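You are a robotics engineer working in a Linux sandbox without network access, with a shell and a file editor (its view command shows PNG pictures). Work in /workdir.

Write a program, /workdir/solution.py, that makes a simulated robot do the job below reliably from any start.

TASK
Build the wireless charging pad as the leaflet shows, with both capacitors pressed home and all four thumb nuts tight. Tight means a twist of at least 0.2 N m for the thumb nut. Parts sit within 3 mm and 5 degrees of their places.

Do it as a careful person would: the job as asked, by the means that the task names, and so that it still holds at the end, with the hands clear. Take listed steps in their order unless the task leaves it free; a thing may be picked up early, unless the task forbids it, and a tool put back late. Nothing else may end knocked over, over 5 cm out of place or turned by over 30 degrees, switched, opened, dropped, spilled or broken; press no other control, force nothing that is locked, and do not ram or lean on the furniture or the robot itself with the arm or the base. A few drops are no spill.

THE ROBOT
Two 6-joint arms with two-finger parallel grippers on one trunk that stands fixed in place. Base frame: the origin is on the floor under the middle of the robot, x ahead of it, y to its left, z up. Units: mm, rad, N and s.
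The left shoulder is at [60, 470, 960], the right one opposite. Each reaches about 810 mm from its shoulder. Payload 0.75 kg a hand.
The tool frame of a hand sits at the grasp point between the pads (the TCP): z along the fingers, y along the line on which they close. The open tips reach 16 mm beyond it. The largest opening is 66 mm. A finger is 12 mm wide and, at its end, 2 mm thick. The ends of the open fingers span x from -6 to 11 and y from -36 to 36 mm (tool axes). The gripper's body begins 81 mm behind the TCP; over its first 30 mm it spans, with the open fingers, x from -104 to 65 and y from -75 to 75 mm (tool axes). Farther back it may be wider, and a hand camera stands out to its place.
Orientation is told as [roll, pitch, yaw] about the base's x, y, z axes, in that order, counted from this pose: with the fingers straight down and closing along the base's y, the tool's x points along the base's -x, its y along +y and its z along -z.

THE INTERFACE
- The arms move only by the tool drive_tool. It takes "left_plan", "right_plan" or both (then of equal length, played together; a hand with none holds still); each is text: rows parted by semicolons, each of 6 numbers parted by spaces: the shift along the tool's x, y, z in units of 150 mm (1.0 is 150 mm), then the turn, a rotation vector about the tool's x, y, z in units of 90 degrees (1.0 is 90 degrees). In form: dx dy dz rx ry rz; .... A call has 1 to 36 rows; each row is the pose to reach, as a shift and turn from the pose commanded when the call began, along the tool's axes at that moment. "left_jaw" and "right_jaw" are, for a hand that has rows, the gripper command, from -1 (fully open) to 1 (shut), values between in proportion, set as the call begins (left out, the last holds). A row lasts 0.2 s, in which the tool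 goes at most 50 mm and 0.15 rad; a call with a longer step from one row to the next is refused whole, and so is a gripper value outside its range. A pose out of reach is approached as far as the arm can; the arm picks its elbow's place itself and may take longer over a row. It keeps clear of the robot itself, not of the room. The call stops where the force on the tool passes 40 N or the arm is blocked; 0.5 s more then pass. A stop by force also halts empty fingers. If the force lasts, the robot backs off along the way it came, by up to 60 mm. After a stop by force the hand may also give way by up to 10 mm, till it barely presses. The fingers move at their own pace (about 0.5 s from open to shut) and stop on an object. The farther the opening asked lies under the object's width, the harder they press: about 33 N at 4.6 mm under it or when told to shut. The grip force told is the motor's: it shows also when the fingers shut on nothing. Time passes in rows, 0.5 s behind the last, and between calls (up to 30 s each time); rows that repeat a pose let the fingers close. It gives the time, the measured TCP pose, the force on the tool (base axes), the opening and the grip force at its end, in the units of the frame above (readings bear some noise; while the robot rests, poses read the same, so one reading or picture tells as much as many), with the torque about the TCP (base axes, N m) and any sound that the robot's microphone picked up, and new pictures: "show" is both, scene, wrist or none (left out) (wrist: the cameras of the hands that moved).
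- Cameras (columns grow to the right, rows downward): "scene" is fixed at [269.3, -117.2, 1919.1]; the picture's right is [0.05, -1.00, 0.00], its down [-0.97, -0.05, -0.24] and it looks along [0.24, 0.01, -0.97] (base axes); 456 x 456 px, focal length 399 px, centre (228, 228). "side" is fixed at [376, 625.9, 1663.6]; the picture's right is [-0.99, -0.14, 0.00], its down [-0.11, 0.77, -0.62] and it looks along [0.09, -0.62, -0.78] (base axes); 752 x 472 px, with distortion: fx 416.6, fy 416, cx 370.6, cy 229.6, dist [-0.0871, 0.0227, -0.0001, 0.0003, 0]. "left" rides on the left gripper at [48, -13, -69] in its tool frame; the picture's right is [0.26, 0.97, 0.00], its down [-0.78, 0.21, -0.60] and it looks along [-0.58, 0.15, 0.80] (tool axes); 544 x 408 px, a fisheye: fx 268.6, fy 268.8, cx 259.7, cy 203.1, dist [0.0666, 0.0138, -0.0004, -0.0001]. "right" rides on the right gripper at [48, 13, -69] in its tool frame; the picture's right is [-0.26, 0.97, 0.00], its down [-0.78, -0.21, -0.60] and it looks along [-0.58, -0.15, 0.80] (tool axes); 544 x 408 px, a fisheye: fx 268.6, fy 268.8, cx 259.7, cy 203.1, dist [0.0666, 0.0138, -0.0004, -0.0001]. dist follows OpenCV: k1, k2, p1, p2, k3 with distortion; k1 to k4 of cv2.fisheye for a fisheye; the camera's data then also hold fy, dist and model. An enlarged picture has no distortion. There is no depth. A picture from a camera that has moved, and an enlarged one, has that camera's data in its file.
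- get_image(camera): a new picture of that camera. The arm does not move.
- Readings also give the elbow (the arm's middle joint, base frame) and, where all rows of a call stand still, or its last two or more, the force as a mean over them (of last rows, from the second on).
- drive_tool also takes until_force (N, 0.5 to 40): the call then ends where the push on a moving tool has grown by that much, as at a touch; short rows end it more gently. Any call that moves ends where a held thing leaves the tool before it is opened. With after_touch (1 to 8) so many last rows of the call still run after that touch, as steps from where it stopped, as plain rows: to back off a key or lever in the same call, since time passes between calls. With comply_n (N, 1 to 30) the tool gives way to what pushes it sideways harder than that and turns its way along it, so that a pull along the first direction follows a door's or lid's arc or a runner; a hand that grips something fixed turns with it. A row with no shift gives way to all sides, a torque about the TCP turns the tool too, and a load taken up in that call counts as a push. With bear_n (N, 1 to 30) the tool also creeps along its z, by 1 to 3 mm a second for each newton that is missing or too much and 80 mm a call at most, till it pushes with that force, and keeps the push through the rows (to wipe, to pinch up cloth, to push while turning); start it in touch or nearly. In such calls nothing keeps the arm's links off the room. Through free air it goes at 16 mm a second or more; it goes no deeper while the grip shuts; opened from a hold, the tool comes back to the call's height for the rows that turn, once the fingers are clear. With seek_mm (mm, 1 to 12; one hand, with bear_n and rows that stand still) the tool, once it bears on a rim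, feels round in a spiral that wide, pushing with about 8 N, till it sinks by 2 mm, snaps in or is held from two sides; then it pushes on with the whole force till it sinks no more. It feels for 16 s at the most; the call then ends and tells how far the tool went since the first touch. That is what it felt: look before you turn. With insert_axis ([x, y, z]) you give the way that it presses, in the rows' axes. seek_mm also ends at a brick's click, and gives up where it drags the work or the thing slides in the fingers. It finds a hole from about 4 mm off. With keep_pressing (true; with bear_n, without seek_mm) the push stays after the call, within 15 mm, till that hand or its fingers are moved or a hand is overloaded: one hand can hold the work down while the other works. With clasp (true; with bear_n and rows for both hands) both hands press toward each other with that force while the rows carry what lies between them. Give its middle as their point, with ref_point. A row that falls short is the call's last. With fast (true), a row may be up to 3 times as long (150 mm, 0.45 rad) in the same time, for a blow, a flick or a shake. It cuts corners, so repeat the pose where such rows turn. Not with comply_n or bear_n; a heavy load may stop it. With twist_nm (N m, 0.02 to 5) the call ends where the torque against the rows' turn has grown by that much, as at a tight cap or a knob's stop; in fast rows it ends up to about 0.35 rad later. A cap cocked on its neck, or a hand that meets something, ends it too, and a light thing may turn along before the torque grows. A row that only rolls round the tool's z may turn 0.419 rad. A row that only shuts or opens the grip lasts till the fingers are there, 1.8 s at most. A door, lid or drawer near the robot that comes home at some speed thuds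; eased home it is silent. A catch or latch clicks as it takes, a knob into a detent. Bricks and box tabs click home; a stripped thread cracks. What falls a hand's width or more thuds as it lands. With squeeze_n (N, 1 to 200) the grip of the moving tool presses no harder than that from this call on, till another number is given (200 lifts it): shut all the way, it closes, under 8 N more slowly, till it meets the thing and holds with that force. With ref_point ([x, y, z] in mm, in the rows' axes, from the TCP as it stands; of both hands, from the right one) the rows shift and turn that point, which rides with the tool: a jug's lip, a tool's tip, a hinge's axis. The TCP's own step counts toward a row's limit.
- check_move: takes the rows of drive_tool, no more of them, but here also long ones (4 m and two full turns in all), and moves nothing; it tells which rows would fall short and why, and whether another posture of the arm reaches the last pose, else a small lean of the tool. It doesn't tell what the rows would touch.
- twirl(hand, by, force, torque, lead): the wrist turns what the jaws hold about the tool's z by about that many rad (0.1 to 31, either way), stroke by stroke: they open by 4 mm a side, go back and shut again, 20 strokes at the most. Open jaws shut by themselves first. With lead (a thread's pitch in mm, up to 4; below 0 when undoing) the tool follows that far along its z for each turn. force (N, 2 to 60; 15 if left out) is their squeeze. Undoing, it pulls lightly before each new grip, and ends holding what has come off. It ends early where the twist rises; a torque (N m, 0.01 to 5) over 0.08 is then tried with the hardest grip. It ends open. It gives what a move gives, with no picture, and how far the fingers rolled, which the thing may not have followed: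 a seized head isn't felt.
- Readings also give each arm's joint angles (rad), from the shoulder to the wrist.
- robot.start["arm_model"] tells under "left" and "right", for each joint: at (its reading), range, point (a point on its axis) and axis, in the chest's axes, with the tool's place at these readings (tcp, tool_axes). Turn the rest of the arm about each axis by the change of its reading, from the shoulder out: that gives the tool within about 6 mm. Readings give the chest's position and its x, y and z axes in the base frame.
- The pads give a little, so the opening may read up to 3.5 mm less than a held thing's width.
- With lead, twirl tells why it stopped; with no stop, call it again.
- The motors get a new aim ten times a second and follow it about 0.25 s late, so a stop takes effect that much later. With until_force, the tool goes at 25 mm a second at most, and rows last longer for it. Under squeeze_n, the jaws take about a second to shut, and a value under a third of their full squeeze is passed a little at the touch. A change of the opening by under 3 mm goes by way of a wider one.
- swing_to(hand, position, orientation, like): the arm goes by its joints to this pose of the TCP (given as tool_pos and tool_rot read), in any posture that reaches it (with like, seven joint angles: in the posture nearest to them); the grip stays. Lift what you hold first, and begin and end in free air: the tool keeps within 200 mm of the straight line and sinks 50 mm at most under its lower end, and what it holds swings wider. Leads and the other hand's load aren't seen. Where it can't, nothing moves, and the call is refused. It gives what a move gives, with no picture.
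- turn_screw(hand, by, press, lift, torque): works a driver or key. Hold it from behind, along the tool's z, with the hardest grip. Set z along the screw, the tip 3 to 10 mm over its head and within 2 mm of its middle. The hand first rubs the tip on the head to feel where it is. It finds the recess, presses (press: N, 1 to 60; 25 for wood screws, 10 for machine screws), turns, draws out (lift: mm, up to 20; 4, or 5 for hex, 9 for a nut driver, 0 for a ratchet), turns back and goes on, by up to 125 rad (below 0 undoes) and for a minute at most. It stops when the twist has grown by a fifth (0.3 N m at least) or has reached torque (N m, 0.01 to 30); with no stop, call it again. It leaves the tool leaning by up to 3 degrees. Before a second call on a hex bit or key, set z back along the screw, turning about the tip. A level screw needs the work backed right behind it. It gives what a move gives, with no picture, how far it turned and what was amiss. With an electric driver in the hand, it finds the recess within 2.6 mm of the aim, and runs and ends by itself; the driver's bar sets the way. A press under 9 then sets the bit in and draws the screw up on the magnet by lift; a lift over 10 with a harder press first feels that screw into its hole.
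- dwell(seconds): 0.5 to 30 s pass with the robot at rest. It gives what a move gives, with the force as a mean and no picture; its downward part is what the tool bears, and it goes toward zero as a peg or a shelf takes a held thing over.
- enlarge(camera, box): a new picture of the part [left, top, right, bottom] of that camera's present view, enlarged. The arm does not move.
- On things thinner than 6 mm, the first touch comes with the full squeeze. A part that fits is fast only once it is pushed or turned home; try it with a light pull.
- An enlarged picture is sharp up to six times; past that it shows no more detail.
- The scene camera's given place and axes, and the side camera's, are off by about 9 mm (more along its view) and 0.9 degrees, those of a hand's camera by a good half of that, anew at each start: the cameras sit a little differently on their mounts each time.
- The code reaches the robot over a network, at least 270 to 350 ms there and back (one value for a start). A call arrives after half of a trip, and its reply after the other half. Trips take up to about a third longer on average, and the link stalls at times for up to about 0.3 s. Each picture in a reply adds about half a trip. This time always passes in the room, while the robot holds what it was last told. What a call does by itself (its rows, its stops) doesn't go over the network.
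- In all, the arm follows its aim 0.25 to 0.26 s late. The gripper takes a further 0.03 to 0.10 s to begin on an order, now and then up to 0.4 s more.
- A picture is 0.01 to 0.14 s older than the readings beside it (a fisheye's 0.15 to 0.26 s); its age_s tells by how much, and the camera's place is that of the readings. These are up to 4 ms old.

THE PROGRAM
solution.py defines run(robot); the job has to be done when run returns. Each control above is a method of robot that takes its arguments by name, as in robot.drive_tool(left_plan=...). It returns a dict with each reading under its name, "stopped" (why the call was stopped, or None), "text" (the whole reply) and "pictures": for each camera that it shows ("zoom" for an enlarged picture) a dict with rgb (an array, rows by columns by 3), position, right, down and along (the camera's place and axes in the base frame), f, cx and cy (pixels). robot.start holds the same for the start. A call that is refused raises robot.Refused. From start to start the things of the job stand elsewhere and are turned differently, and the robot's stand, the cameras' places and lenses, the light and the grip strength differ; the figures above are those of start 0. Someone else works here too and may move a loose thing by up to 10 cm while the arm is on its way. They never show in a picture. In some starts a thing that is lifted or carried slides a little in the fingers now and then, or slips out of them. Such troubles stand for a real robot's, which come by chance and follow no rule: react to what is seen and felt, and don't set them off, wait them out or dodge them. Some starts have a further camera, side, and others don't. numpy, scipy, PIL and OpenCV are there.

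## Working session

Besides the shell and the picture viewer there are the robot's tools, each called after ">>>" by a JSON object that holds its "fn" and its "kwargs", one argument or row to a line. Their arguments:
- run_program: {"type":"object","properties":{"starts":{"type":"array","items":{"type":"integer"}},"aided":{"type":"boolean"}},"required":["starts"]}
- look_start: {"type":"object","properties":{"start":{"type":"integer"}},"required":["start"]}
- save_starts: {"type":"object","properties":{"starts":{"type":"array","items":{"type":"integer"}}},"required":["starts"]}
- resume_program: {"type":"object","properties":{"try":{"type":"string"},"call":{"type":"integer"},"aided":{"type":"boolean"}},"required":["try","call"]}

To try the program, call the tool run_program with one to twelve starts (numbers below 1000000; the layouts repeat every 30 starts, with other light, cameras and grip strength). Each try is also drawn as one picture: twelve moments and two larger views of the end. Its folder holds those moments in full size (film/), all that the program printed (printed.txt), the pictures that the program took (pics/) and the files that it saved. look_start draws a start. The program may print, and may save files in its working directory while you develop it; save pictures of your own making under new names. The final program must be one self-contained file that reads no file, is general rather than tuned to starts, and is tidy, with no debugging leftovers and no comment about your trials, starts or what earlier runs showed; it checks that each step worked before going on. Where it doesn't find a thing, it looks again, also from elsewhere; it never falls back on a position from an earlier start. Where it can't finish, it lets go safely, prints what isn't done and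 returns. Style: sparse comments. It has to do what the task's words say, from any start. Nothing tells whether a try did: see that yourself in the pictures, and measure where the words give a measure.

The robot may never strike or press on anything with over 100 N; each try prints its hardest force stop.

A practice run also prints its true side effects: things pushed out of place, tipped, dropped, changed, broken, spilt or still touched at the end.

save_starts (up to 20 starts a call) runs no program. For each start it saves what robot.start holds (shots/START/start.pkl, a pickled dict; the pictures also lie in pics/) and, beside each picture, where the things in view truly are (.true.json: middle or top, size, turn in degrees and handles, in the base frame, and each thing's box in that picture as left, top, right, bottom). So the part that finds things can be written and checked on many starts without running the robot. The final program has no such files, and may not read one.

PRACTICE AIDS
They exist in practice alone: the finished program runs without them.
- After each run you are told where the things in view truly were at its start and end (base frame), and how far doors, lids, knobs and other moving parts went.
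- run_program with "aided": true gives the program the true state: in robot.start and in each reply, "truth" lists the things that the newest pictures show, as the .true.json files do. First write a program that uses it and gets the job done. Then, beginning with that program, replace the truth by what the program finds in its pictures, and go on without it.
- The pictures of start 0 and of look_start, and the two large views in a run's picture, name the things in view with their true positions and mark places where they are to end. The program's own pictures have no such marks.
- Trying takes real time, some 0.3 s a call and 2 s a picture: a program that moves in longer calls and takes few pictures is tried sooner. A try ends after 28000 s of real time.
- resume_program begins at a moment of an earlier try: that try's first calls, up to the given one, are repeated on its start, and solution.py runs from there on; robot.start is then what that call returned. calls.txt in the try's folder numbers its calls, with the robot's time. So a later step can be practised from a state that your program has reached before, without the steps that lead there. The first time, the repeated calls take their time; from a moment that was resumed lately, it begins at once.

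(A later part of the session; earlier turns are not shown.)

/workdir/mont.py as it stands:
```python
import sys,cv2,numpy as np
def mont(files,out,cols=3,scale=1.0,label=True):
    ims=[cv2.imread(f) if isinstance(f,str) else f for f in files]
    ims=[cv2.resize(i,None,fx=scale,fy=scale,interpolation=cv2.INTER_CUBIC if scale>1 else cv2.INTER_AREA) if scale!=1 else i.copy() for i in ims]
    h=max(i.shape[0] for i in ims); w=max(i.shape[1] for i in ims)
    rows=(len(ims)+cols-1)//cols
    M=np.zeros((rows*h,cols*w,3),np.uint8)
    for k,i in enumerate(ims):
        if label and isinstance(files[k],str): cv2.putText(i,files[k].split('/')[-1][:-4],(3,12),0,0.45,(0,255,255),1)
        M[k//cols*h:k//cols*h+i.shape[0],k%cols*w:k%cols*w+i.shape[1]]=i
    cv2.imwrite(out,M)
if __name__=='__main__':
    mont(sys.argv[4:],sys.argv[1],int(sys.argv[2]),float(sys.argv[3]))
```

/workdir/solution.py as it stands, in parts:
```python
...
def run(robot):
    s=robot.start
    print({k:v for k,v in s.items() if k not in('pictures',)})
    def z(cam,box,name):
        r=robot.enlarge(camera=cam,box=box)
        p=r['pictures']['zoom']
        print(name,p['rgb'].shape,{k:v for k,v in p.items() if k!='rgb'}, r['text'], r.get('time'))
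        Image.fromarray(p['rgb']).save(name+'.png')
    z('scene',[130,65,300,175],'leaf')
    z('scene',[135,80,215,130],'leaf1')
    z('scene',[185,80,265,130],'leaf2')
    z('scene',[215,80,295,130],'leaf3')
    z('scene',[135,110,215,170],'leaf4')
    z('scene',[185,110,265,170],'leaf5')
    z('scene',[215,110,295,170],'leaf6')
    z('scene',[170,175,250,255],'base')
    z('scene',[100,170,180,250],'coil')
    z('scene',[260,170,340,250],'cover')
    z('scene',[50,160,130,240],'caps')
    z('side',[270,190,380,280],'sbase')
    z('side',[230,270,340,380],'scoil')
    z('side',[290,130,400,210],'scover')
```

View /workdir/v/a.png

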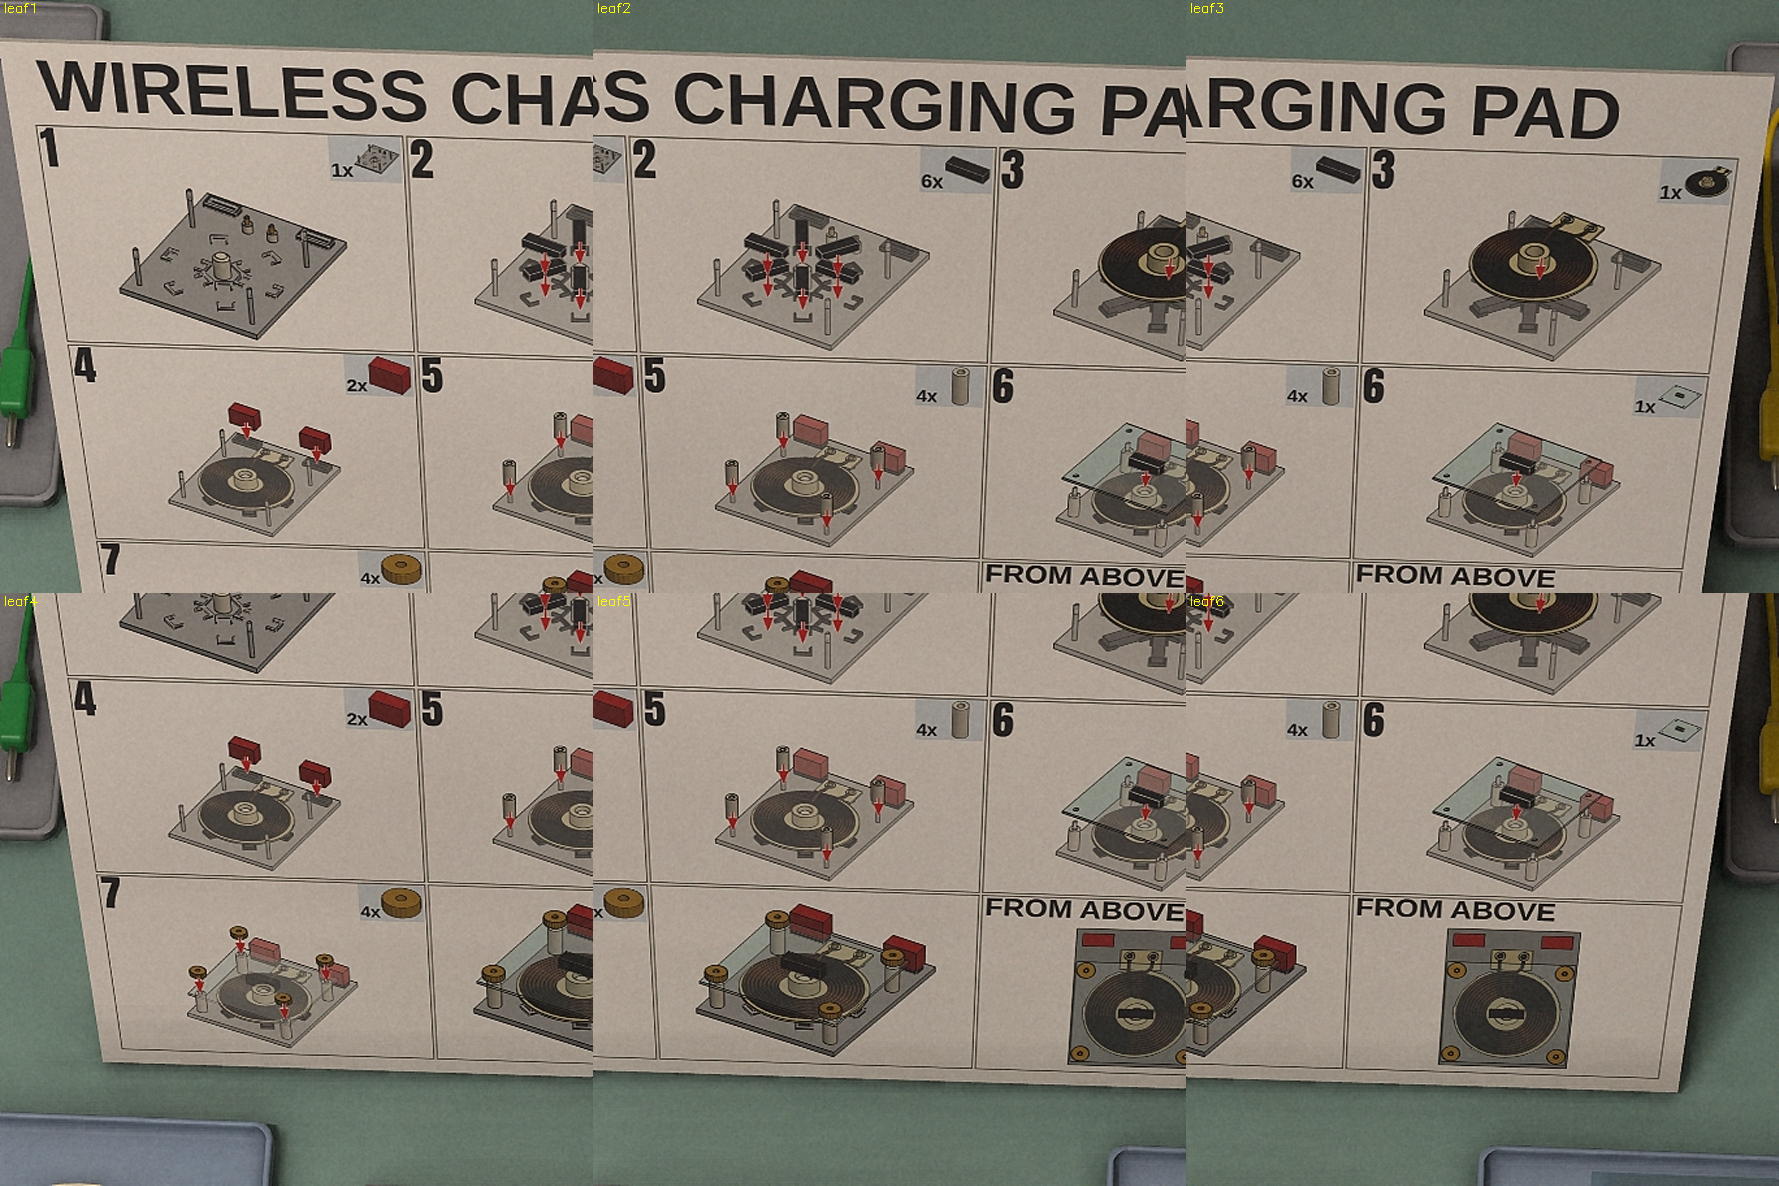

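View /workdir/v/b.png

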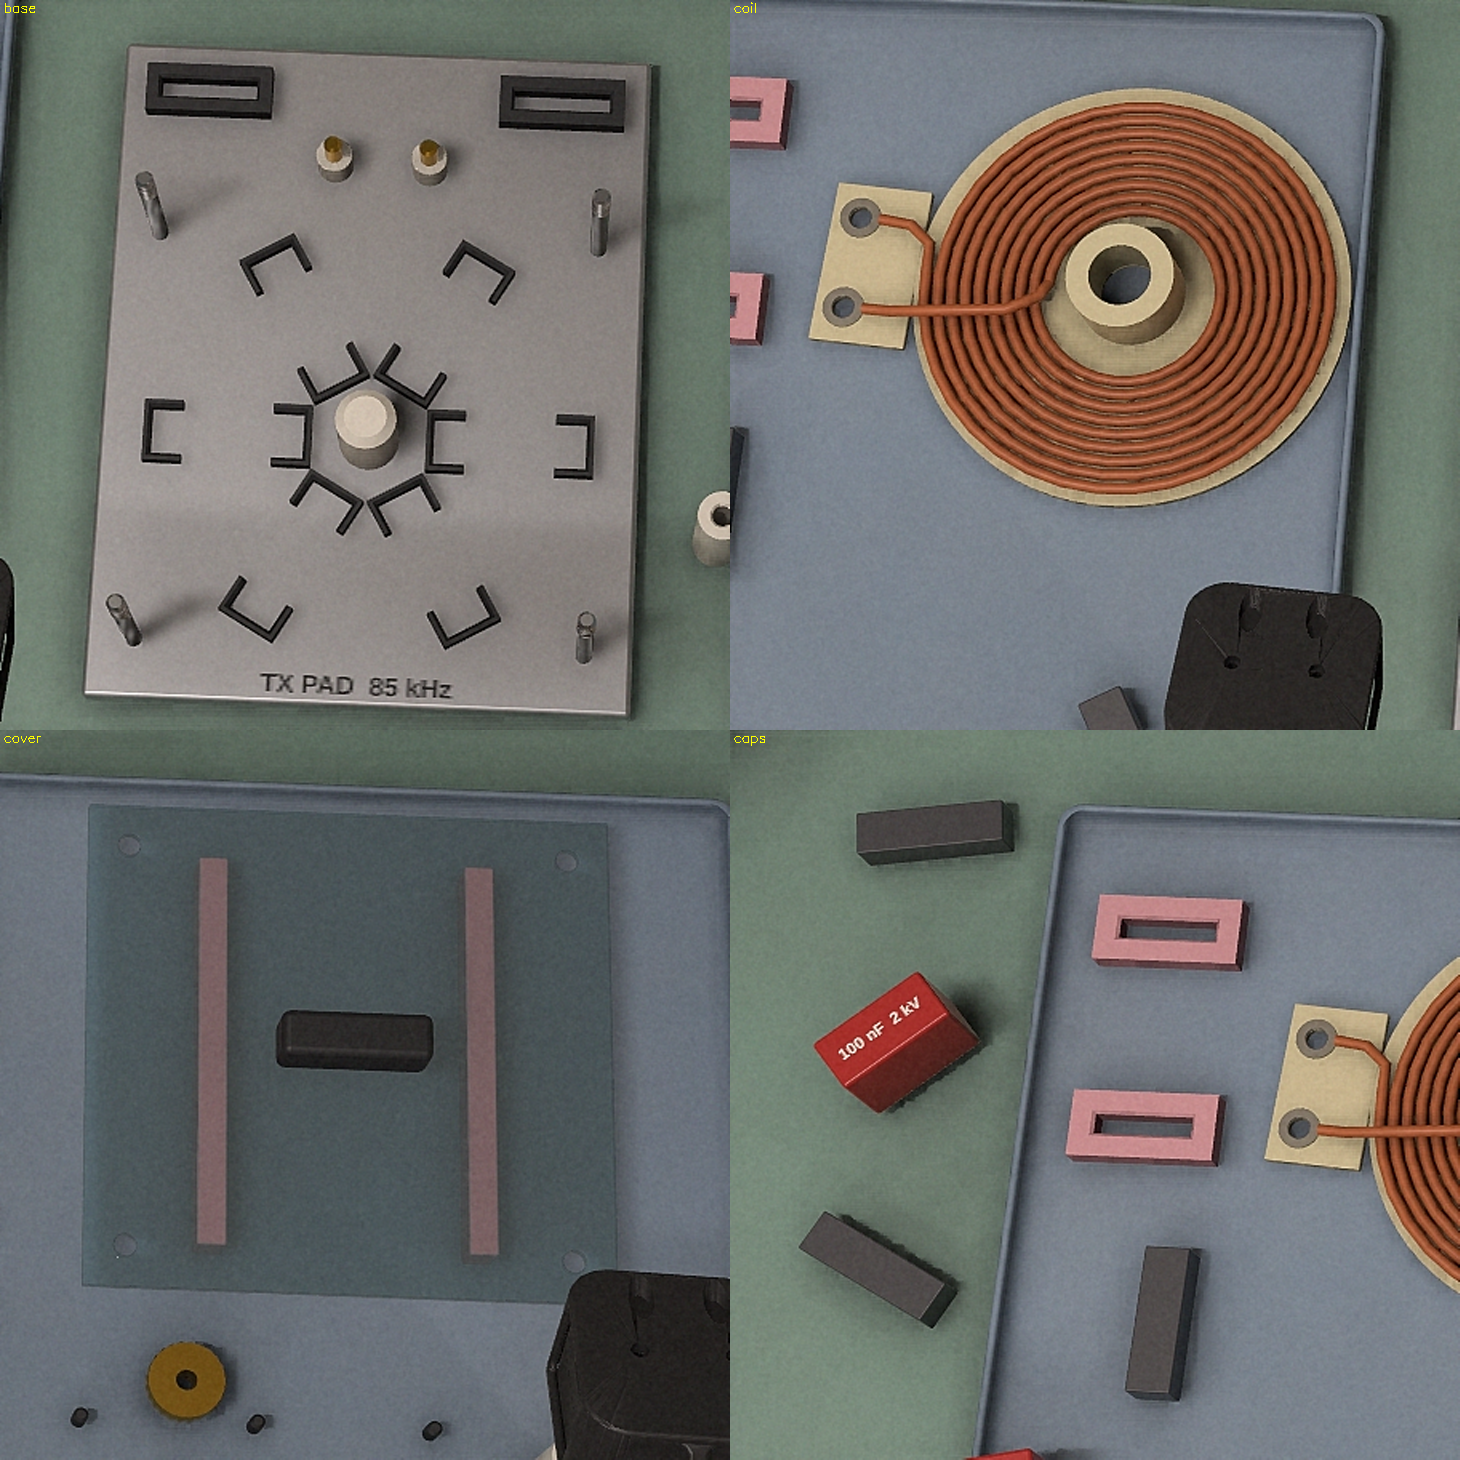

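View /workdir/v/c.png

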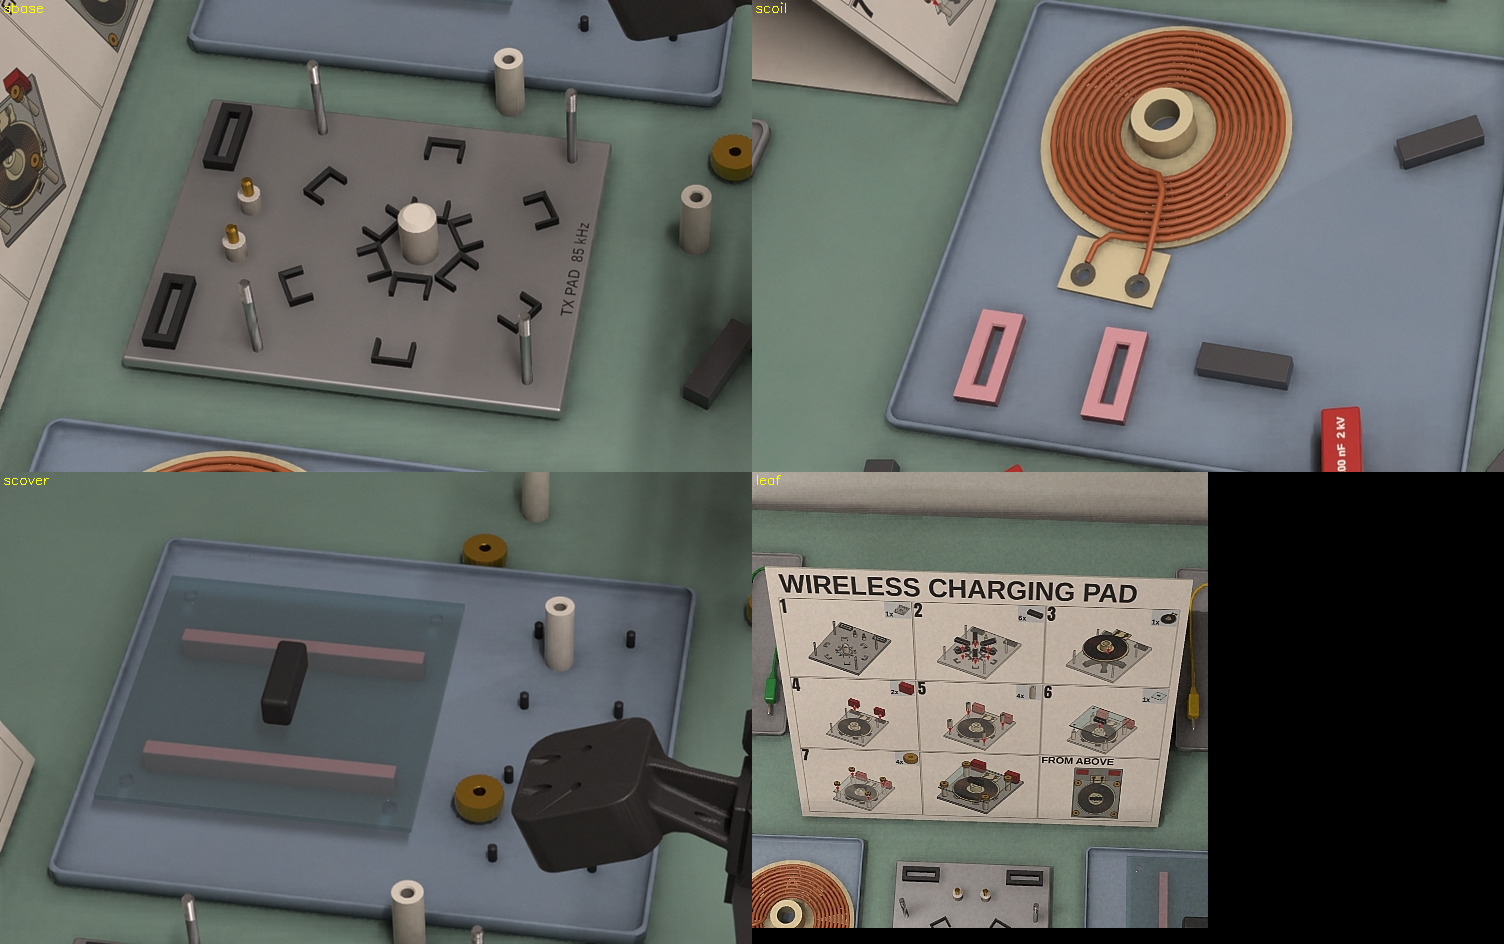

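```bash
cd /workdir; cat > t.py <<'E'
import pickle,json,glob,numpy as np,cv2
from mont import mont
ims=[]
for s in range(30):
    d=pickle.load(open(f'shots/{s}/start.pkl','rb'))
    P=d['pictures']
    print(s,list(P),P['scene']['position'],round(P['scene']['f']),P['scene']['rgb'].shape,d['chest position'],d['chest axes'][0],d['left_tool_pos'],d['right_tool_pos'])
    im=P['scene']['rgb'][:,:,::-1].copy()
    im=im[40:330]
    cv2.putText(im,str(s),(3,20),0,0.7,(0,255,255),2)
    ims.append(im)
mont(ims[:16],'v/a.png',4,1)
mont(ims[16:],'v/b.png',4,1)
for s in range(30):
    T={}
    for f in glob.glob(f'shots/{s}/pics/*.true.json'):
        for t in json.load(open(f))['things']:
            T[(t['name'],tuple(t['centre']))]=t
    print(s,' | '.join(f"{k[0].split()[-1][:4]} {k[1][0]:.0f},{k[1][1]:.0f},{k[1][2]:.0f},{t['yaw']:.0f}"+(f" T{t['tilt']}" if t['tilt'] else '') for k,t in sorted(T.items())))
E
python3 t.py
```

```text
0 ['scene', 'right', 'left', 'side'] [ 269.3 -117.2 1919.1] 399 (456, 456, 3) [0.1, 0.0, 960.1] [1.0, 0.0, 0.0] [349.3, 43.3, 953.0] [342.5, -316.4, 1057.0]
1 ['scene', 'right', 'left', 'side'] [ 676.8  266.3 1858.1] 472 (456, 456, 3) [-0.1, -0.0, 960.0] [1.0, -0.0004, 0.0] [271.5, 101.3, 1065.1] [313.8, -163.8, 1043.6]
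2 ['scene', 'right', 'left', 'side'] [ 227.1  169.1 1834. ] 395 (456, 456, 3) [0.1, 0.1, 959.8] [1.0, 0.0, 0.0] [336.7, 105.2, 1024.6] [359.1, -213.2, 1060.0]
3 ['scene', 'right', 'left', 'side'] [ 654.5   27.6 2222.1] 576 (456, 456, 3) [-0.1, 0.0, 959.9] [1.0, -0.0004, 0.0] [337.8, 104.0, 1002.8] [356.7, -217.6, 1015.1]
4 ['scene', 'right', 'left', 'side'] [ 787.4  257.4 1817.4] 432 (456, 456, 3) [-0.0, 0.2, 960.2] [1.0, -0.0004, 0.0] [279.6, 74.1, 1081.1] [378.5, -175.4, 993.3]
5 ['scene', 'right', 'left', 'side'] [ 611.  -187.4 1867. ] 421 (456, 456, 3) [0.0, 0.0, 960.2] [1.0, -0.0004, 0.0] [331.3, 123.5, 1010.4] [369.3, -193.3, 977.8]
6 ['scene', 'right', 'left', 'side'] [ -10.3  206.4 2156.9] 610 (456, 456, 3) [-0.0, -0.1, 960.0] [1.0, -0.0004, 0.0] [342.7, 83.3, 993.4] [382.3, -248.9, 1001.7]
7 ['scene', 'right', 'left', 'side'] [-592.2 1065.5 1877.8] 626 (456, 456, 3) [-0.0, -0.0, 960.1] [1.0, -0.0004, 0.0] [281.3, 70.2, 1070.4] [367.7, -198.0, 1035.6]
8 ['scene', 'right', 'left', 'side'] [  69.5  -71.9 2237.2] 557 (456, 456, 3) [0.0, -0.0, 959.8] [1.0, 0.0, 0.0] [352.0, 8.6, 954.2] [336.6, -340.9, 998.3]
9 ['scene', 'right', 'left', 'side'] [ 675.   -72.7 1868.8] 372 (456, 456, 3) [-0.0, -0.0, 960.0] [1.0, -0.0004, 0.0] [351.3, 16.3, 953.3] [320.1, -269.2, 1084.4]
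10 ['scene', 'right', 'left', 'side'] [  95.4 -283.8 2143.1] 618 (456, 456, 3) [0.2, 0.1, 960.0] [1.0, 0.0, 0.0] [327.8, 133.2, 1055.0] [331.9, -118.5, 993.9]
11 ['scene', 'right', 'left', 'side'] [  45.8  354.8 2138.7] 554 (456, 456, 3) [0.0, -0.0, 960.1] [1.0, -0.0004, 0.0] [340.9, 91.5, 995.8] [384.5, -308.7, 1059.7]
12 ['scene', 'right', 'left', 'side'] [ 126.  -200.8 2148.5] 626 (456, 456, 3) [-0.0, 0.1, 960.3] [1.0, -0.0004, 0.0] [390.2, 146.6, 954.4] [264.0, -118.1, 1065.2]
13 ['scene', 'right', 'left', 'side'] [ 175.5 -337.5 2167.9] 626 (456, 456, 3) [0.1, 0.1, 960.0] [1.0, -0.0004, 0.0] [329.7, 127.1, 1025.1] [365.4, -202.9, 1027.4]
14 ['scene', 'right', 'left', 'side'] [  67.5   10.2 1823.7] 418 (456, 456, 3) [0.1, 0.0, 960.0] [1.0, -0.0004, 0.0] [316.9, 156.9, 1019.3] [320.6, -147.6, 999.4]
15 ['scene', 'right', 'left', 'side'] [ 140.5  219.7 1856.6] 423 (456, 456, 3) [0.1, -0.1, 959.9] [1.0, -0.0004, 0.0] [341.6, 89.4, 1028.9] [352.2, -224.9, 1023.7]
16 ['scene', 'right', 'left', 'side'] [-138.1  135.1 2161.9] 556 (456, 456, 3) [-0.1, 0.2, 960.1] [1.0, -0.0004, 0.0] [319.8, 151.5, 1054.7] [316.8, -157.3, 1061.8]
17 ['scene', 'right', 'left', 'side'] [ 536.5  206.2 1898.4] 427 (456, 456, 3) [-0.1, 0.1, 960.0] [1.0, -0.0004, 0.0] [371.8, 189.4, 999.1] [392.1, -137.9, 954.2]
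18 ['scene', 'right', 'left', 'side'] [ 545.3  -78.  1844.5] 466 (456, 456, 3) [-0.1, 0.1, 960.1] [1.0, -0.0004, 0.0] [329.6, 128.9, 1018.3] [271.4, -99.5, 1078.7]
19 ['scene', 'right', 'left', 'side'] [ 206.5   88.7 2212.8] 528 (456, 456, 3) [-0.1, 0.0, 960.0] [1.0, -0.0004, 0.0] [321.4, 147.6, 1018.1] [371.3, -191.2, 1030.1]
20 ['scene', 'right', 'left', 'side'] [ 607.9  209.1 1889.5] 418 (456, 456, 3) [-0.1, -0.1, 960.0] [1.0, 0.0, 0.0] [312.5, 166.4, 1069.0] [277.3, -80.2, 1079.0]
21 ['scene', 'right', 'left', 'side'] [ 257.   151.7 1854.7] 382 (456, 456, 3) [0.0, 0.0, 960.1] [1.0, -0.0004, 0.0] [285.1, 48.6, 1036.7] [306.2, -177.1, 1078.6]
22 ['scene', 'right', 'left', 'side'] [  73.3  240.  2167.2] 555 (456, 456, 3) [-0.1, 0.0, 959.9] [1.0, -0.0004, 0.0] [399.1, 119.2, 954.3] [396.4, -319.6, 1002.7]
23 ['scene', 'right', 'left', 'side'] [ 180.2   79.8 1849.4] 441 (456, 456, 3) [-0.1, -0.0, 960.1] [1.0, 0.0, 0.0] [346.3, 69.1, 1009.0] [401.9, -337.1, 1050.7]
24 ['scene', 'right', 'left', 'side'] [ 274.9  -64.7 2266. ] 550 (456, 456, 3) [0.0, -0.2, 959.9] [1.0, -0.0004, 0.0] [351.3, 21.3, 953.3] [388.1, -322.6, 1043.1]
25 ['scene', 'right', 'left', 'side'] [ 275.5  -24.7 1841.4] 442 (456, 456, 3) [-0.0, -0.1, 960.1] [1.0, -0.0004, 0.0] [320.1, 151.1, 1046.2] [314.9, -160.2, 1066.4]
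26 ['scene', 'right', 'left', 'side'] [ 326.  -201.7 1834.9] 510 (456, 456, 3) [0.0, -0.0, 959.9] [1.0, -0.0004, 0.0] [369.7, 193.0, 978.2] [319.4, -150.9, 1056.0]
27 ['scene', 'right', 'left', 'side'] [ 580.1 -283.9 1803.3] 412 (456, 456, 3) [-0.0, 0.1, 960.0] [1.0, 0.0, 0.0] [341.0, 90.9, 975.9] [319.1, -152.2, 1013.5]
28 ['scene', 'right', 'left', 'side'] [ 164.  -373.5 2171.7] 626 (456, 456, 3) [-0.1, -0.1, 960.0] [1.0, -0.0004, 0.0] [390.7, 145.4, 976.0] [339.0, -96.6, 985.4]
29 ['scene', 'right', 'left', 'side'] [ 256.4  100.3 1926.6] 474 (456, 456, 3) [0.0, 0.0, 959.8] [1.0, -0.0004, 0.0] [370.5, 192.6, 1026.1] [269.3, -105.5, 1058.6]
0 cove 641,-325,770,-90 | coil 637,164,757,-4 | bar 401,302,746,-122 | bar 411,-14,746,66 | bar 474,133,751,28 | bar 557,282,751,179 | bar 573,381,746,62 | bar 730,383,746,-82 | capa 493,328,764,-77 T2 | capa 648,379,758,-49 | base 600,-60,774,-90 | spac 433,-94,760,159 | spac 501,-393,765,-157 | spac 533,-525,760,-164 | spac 548,-177,760,69 | nut 527,-272,752,39
1 cove 541,-175,770,-90 | coil 531,310,757,-90 | bar 325,157,746,165 | bar 326,93,746,41 | bar 357,293,751,-43 | bar 377,347,751,-162 | bar 421,428,751,-140 | bar 617,519,746,-129 | capa 301,432,758,-66 | capa 695,468,758,39 | base 497,76,774,-86 | spac 307,-187,760,-64 | spac 323,-14,760,-91 | spac 439,-52,765,-141 | spac 525,-53,765,95 | nut 352,-57,752,-78
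2 cove 541,-225,770,-90 | coil 531,260,757,-90 | bar 307,428,746,115 | bar 352,491,746,31 | bar 448,374,751,-50 | bar 586,156,746,-173 | bar 611,467,746,-129 | bar 699,371,746,100 | capa 360,354,763,-44 | capa 525,514,758,-32 | base 500,40,774,-90 | spac 355,102,760,174 | spac 494,-368,760,-3 | spac 571,-403,760,76 | spac 601,-107,765,134 | nut 320,-15,747,-109
3 cove 491,-325,770,-90 | coil 481,160,757,-90 | bar 280,-123,746,88 | bar 280,403,746,-79 | bar 325,251,751,-153 | bar 394,302,751,-5 | bar 511,381,746,162 | bar 623,181,746,0 | capa 346,407,758,77 | capa 653,273,758,53 | base 446,-54,774,-93 | spac 309,-261,765,-72 | spac 349,-256,765,2 | spac 441,-444,765,-134 | spac 564,-206,765,76 | nut 265,-491,747,-5
4 cove 641,-175,770,-90 | coil 631,310,757,-90 | bar 420,85,746,118 | bar 432,178,746,-152 | bar 476,254,751,-81 | bar 489,391,751,140 | bar 573,538,746,-68 | bar 704,513,746,-1 | capa 470,533,758,-17 | capa 568,436,763,-113 | base 589,78,774,-88 | spac 396,-154,760,65 | spac 419,-107,760,158 | spac 422,-194,760,-52 | spac 503,-234,765,-102 | nut 424,-339,747,62
5 cove 591,-275,770,-90 | coil 581,210,757,-90 | bar 354,210,746,43 | bar 379,32,746,-53 | bar 395,429,746,146 | bar 415,283,751,-167 | bar 517,336,751,-52 | bar 607,425,746,10 | capa 369,139,762,150 T33 | capa 447,425,750,-156 T90 | base 542,-2,774,-86 | spac 382,-106,760,-156 | spac 435,-505,760,-129 | spac 465,-128,760,33 | spac 570,-154,765,129 | nut 447,-311,752,116
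6 cove 648,-235,770,-88 | coil 631,260,757,-90 | bar 402,300,746,-53 | bar 447,93,746,-124 | bar 448,498,746,-11 | bar 468,210,751,-90 | bar 753,482,746,117 | bar 764,341,746,-76 | capa 390,452,750,74 T90 | capa 500,413,763,-18 | base 600,40,774,-90 | spac 403,-333,760,-108 | spac 426,33,760,-165 | spac 446,-63,760,36 | spac 462,-144,765,74 | nut 404,-37,747,93
7 cove 541,-275,770,-90 | coil 531,210,757,-90 | bar 304,290,746,92 | bar 391,191,751,140 | bar 392,461,746,126 | bar 399,337,751,176 | bar 401,251,751,147 | bar 584,429,746,18 | capa 496,368,764,-17 T4 | capa 671,290,758,109 | base 477,-6,774,-89 | spac 297,-318,760,-165 | spac 317,-391,760,117 | spac 450,-128,760,120 | spac 540,-473,760,-139 | nut 303,-219,747,-121
8 cove 553,-276,770,-89 | coil 531,210,757,-90 | bar 296,147,746,109 | bar 327,-96,746,168 | bar 346,322,751,103 | bar 376,26,746,-12 | bar 447,322,751,172 | bar 480,429,746,21 | capa 681,412,758,-140 | capa 725,296,758,-126 | base 539,-17,774,-94 | spac 304,-216,760,55 | spac 314,-419,760,42 | spac 373,-23,760,-64 | spac 468,-468,760,149 | nut 315,40,747,-172
9 cove 541,-325,770,-90 | coil 531,160,757,-90 | bar 302,268,746,51 | bar 333,-117,746,76 | bar 383,146,751,-178 | bar 402,233,751,88 | bar 473,387,746,178 | bar 668,305,746,24 | capa 444,425,758,-179 | capa 672,194,750,38 T90 | base 492,-50,774,-94 | spac 299,1,760,31 | spac 354,-424,765,-161 | spac 395,-571,760,32 | spac 472,-488,760,39 | nut 413,-213,752,-127
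10 cove 591,-175,770,-90 | coil 581,310,757,-90 | bar 371,167,746,-134 | bar 430,292,751,0 | bar 459,589,746,-92 | bar 474,434,751,151 | bar 533,449,751,119 | bar 749,349,746,-27 | capa 609,528,758,-56 | capa 762,425,758,53 | base 535,86,774,-98 | spac 348,-288,760,-159 | spac 351,119,760,-15 | spac 368,-219,760,-113 | spac 453,-398,760,-13 | nut 463,-324,747,80
11 cove 541,-325,770,-90 | coil 531,160,757,-90 | bar 326,1,746,111 | bar 380,226,751,0 | bar 380,268,751,0 | bar 418,159,751,-92 | bar 462,390,746,-130 | bar 538,405,746,123 | capa 320,191,762,167 T16 | capa 560,257,755,40 T90 | base 496,-39,774,-89 | spac 311,-254,760,-42 | spac 365,-489,760,41 | spac 382,-530,760,57 | spac 398,-302,765,-98 | nut 378,-366,752,173
12 cove 605,-180,770,-90 | coil 581,310,757,-90 | bar 354,381,746,-84 | bar 364,233,746,-69 | bar 386,8,746,85 | bar 410,371,751,156 | bar 540,413,751,-20 | bar 766,414,746,8 | capa 560,562,758,-46 | capa 693,516,758,-172 | base 556,105,774,-89 | spac 363,-110,760,26 | spac 392,160,760,54 | spac 499,-205,765,-95 | spac 609,-298,765,-37 | nut 366,-161,747,-14
13 cove 641,-225,770,-90 | coil 631,260,757,-90 | bar 413,37,746,41 | bar 417,94,746,-20 | bar 417,376,746,-86 | bar 474,485,746,-59 | bar 500,229,751,-167 | bar 638,511,746,74 | capa 569,431,764,115 T3 | capa 723,384,758,-95 T75 | base 587,30,774,-88 | spac 400,-148,760,157 | spac 444,-43,760,-51 | spac 572,-103,765,26 | spac 660,-431,760,-6 | nut 458,-215,752,128
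14 cove 541,-175,770,-90 | coil 531,310,757,-90 | bar 293,255,746,-77 | bar 297,490,746,68 | bar 336,150,746,-1 | bar 348,330,751,74 | bar 380,250,751,0 | bar 432,557,746,-64 | capa 434,454,763,-103 | capa 704,347,758,-97 | base 500,90,774,-90 | spac 295,-358,760,-43 | spac 307,-126,760,-90 | spac 426,-255,765,5 | spac 652,-108,760,-179 | nut 346,66,747,88
15 cove 541,-175,770,-90 | coil 531,310,757,-90 | bar 300,320,746,86 | bar 324,165,746,131 | bar 349,596,746,141 | bar 364,410,751,106 | bar 452,429,751,-133 | bar 727,470,746,-81 | capa 429,535,758,-68 | capa 614,516,750,-23 T90 | base 519,84,774,78 | spac 309,-74,760,-61 | spac 310,-136,760,-172 | spac 422,-217,765,-134 | spac 532,-293,765,-90 | nut 343,14,747,-64
16 cove 541,-175,770,-90 | coil 531,310,757,-90 | bar 362,257,751,-169 | bar 390,421,751,-87 | bar 474,588,746,-14 | bar 485,452,751,78 | bar 644,529,746,73 | bar 689,443,746,-78 | capa 339,412,764,-5 T3 | capa 570,478,765,114 T2 | base 500,90,774,-90 | spac 320,-102,760,-14 | spac 326,132,760,-158 | spac 346,-344,748,179 T90 | spac 349,85,760,-98 | nut 403,-385,747,126
17 cove 591,-175,770,-90 | coil 581,310,757,-90 | bar 354,273,746,-138 | bar 387,544,746,-131 | bar 407,391,751,-62 | bar 424,263,751,-103 | bar 444,557,746,111 | bar 506,564,746,-37 | capa 645,554,758,-110 | capa 738,462,758,162 | base 535,95,774,-85 | spac 348,-77,760,-71 | spac 370,180,760,-67 | spac 400,-200,765,150 | spac 478,-109,765,-101 | nut 389,-26,747,-163
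18 cove 541,-225,770,-90 | coil 531,260,757,-90 | bar 299,422,746,113 | bar 324,26,746,6 | bar 349,514,746,64 | bar 383,204,751,-153 | bar 466,413,751,48 | bar 495,498,746,-63 | capa 294,336,758,-84 | capa 400,292,763,167 | base 507,28,774,-88 | spac 364,-56,760,62 | spac 408,-398,760,120 | spac 504,-339,765,-169 | spac 577,-101,765,-124 | nut 305,-27,747,-133
19 cove 541,-225,770,-90 | coil 531,260,757,-90 | bar 301,-21,746,-86 | bar 304,318,746,111 | bar 325,102,746,60 | bar 374,386,751,-101 | bar 445,377,751,82 | bar 453,495,746,71 | capa 367,468,750,179 T90 | capa 537,438,764,157 | base 502,55,774,-90 | spac 295,-275,760,-175 | spac 340,-15,760,-51 | spac 358,-221,765,156 | spac 383,-80,760,74 | nut 337,38,747,132
20 cove 541,-175,770,-90 | coil 531,310,757,-90 | bar 301,464,746,100 | bar 310,242,746,100 | bar 416,533,746,-25 | bar 439,425,751,82 | bar 486,432,751,-93 | bar 588,561,746,115 | capa 343,529,758,-157 | capa 521,524,758,-139 | base 497,83,774,-93 | spac 297,-230,760,59 | spac 335,114,760,68 | spac 415,-216,765,-61 | spac 420,-297,765,87 | nut 401,-56,752,-52
21 cove 641,-225,770,-90 | coil 631,260,757,-90 | bar 407,268,746,98 | bar 420,96,746,-99 | bar 448,212,751,82 | bar 479,493,746,-112 | bar 544,408,751,-30 | bar 554,509,746,-91 | capa 659,476,758,-32 | capa 765,354,758,-42 | base 568,28,774,-85 | spac 416,-170,760,-126 | spac 446,-320,765,-79 | spac 486,-175,765,110 | spac 556,-442,760,133 | nut 399,-348,747,66
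22 cove 591,-225,770,-90 | coil 581,260,757,-90 | bar 361,207,746,116 | bar 370,-32,746,-116 | bar 419,482,746,159 | bar 422,298,751,172 | bar 495,495,746,-111 | bar 582,363,751,175 | capa 483,408,755,-68 T90 | capa 724,380,750,59 T90 | base 551,24,774,-89 | spac 342,-129,760,-110 | spac 346,-279,760,-51 | spac 359,-243,760,-103 | spac 574,-421,760,-144 | nut 453,-160,752,97
23 cove 541,-375,770,-90 | coil 531,110,757,-90 | bar 309,42,746,-67 | bar 397,346,746,98 | bar 400,88,751,-157 | bar 402,166,751,-126 | bar 501,240,751,102 | bar 544,342,746,-111 | capa 296,182,758,74 | capa 500,337,758,96 | base 483,-99,774,-85 | spac 314,-204,760,-11 | spac 317,-75,760,159 | spac 437,-257,765,38 | spac 442,-578,760,-63 | nut 312,-478,747,34
24 cove 541,-275,770,-90 | coil 531,210,757,-90 | bar 320,-38,746,-58 | bar 379,159,751,-169 | bar 402,212,751,128 | bar 499,418,746,16 | bar 579,428,746,-22 | bar 693,275,746,34 | capa 311,300,761,178 T11 | capa 358,453,758,18 | base 505,-13,774,-92 | spac 295,-397,760,26 | spac 318,-337,760,114 | spac 325,61,760,59 | spac 380,-153,765,-51 | nut 585,-449,747,126
25 cove 591,-175,770,-90 | coil 581,310,757,-90 | bar 393,118,746,-141 | bar 402,354,751,-76 | bar 452,357,751,-119 | bar 506,535,746,24 | bar 634,520,746,-151 | bar 738,427,746,112 | capa 369,449,762,-145 T33 | capa 573,533,758,101 | base 550,90,774,-90 | spac 360,170,760,62 | spac 407,-224,765,-142 | spac 416,-121,765,-132 | spac 500,-52,765,126 | nut 549,-366,747,99
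26 cove 641,-175,770,-90 | coil 631,310,757,-90 | bar 462,419,751,-169 | bar 497,310,751,-157 | bar 526,599,746,-20 | bar 545,425,751,162 | bar 597,555,746,-154 | bar 764,531,746,70 | capa 660,442,759,55 T81 | capa 687,532,758,-137 | base 599,79,774,-86 | spac 455,-297,765,138 | spac 458,-187,765,-49 | spac 530,-102,765,-123 | spac 570,-350,760,-78 | nut 415,98,747,167
27 cove 533,-219,770,-92 | coil 531,260,757,-90 | bar 304,348,746,-43 | bar 337,83,746,106 | bar 373,513,746,31 | bar 399,400,751,48 | bar 412,247,751,97 | bar 547,363,751,-173 | capa 475,375,763,161 | capa 706,365,758,37 | base 493,31,774,-90 | spac 390,-286,765,35 | spac 397,-218,765,151 | spac 405,-338,765,-47 | spac 525,-333,765,-130 | nut 397,-148,752,165
28 cove 641,-175,770,-90 | coil 631,310,757,-90 | bar 428,498,746,30 | bar 457,277,751,122 | bar 528,542,746,-43 | bar 553,428,751,39 | bar 624,541,746,36 | bar 744,529,746,81 | capa 672,207,758,-174 | capa 758,299,754,-91 T65 | base 600,90,774,-90 | spac 392,-125,760,61 | spac 398,-178,760,-71 | spac 422,-305,760,-150 | spac 455,10,760,179 | nut 422,162,747,63
29 cove 603,-175,770,-88 | coil 581,310,757,-90 | bar 345,205,746,78 | bar 361,444,746,103 | bar 412,511,746,173 | bar 432,268,751,169 | bar 537,463,751,151 | bar 740,421,746,131 | capa 524,528,758,66 | capa 747,531,758,-43 | base 541,101,774,-85 | spac 367,-234,760,-156 | spac 450,-279,765,157 | spac 521,-288,765,177 | spac 541,-356,760,-173 | nut 408,-153,752,163
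```

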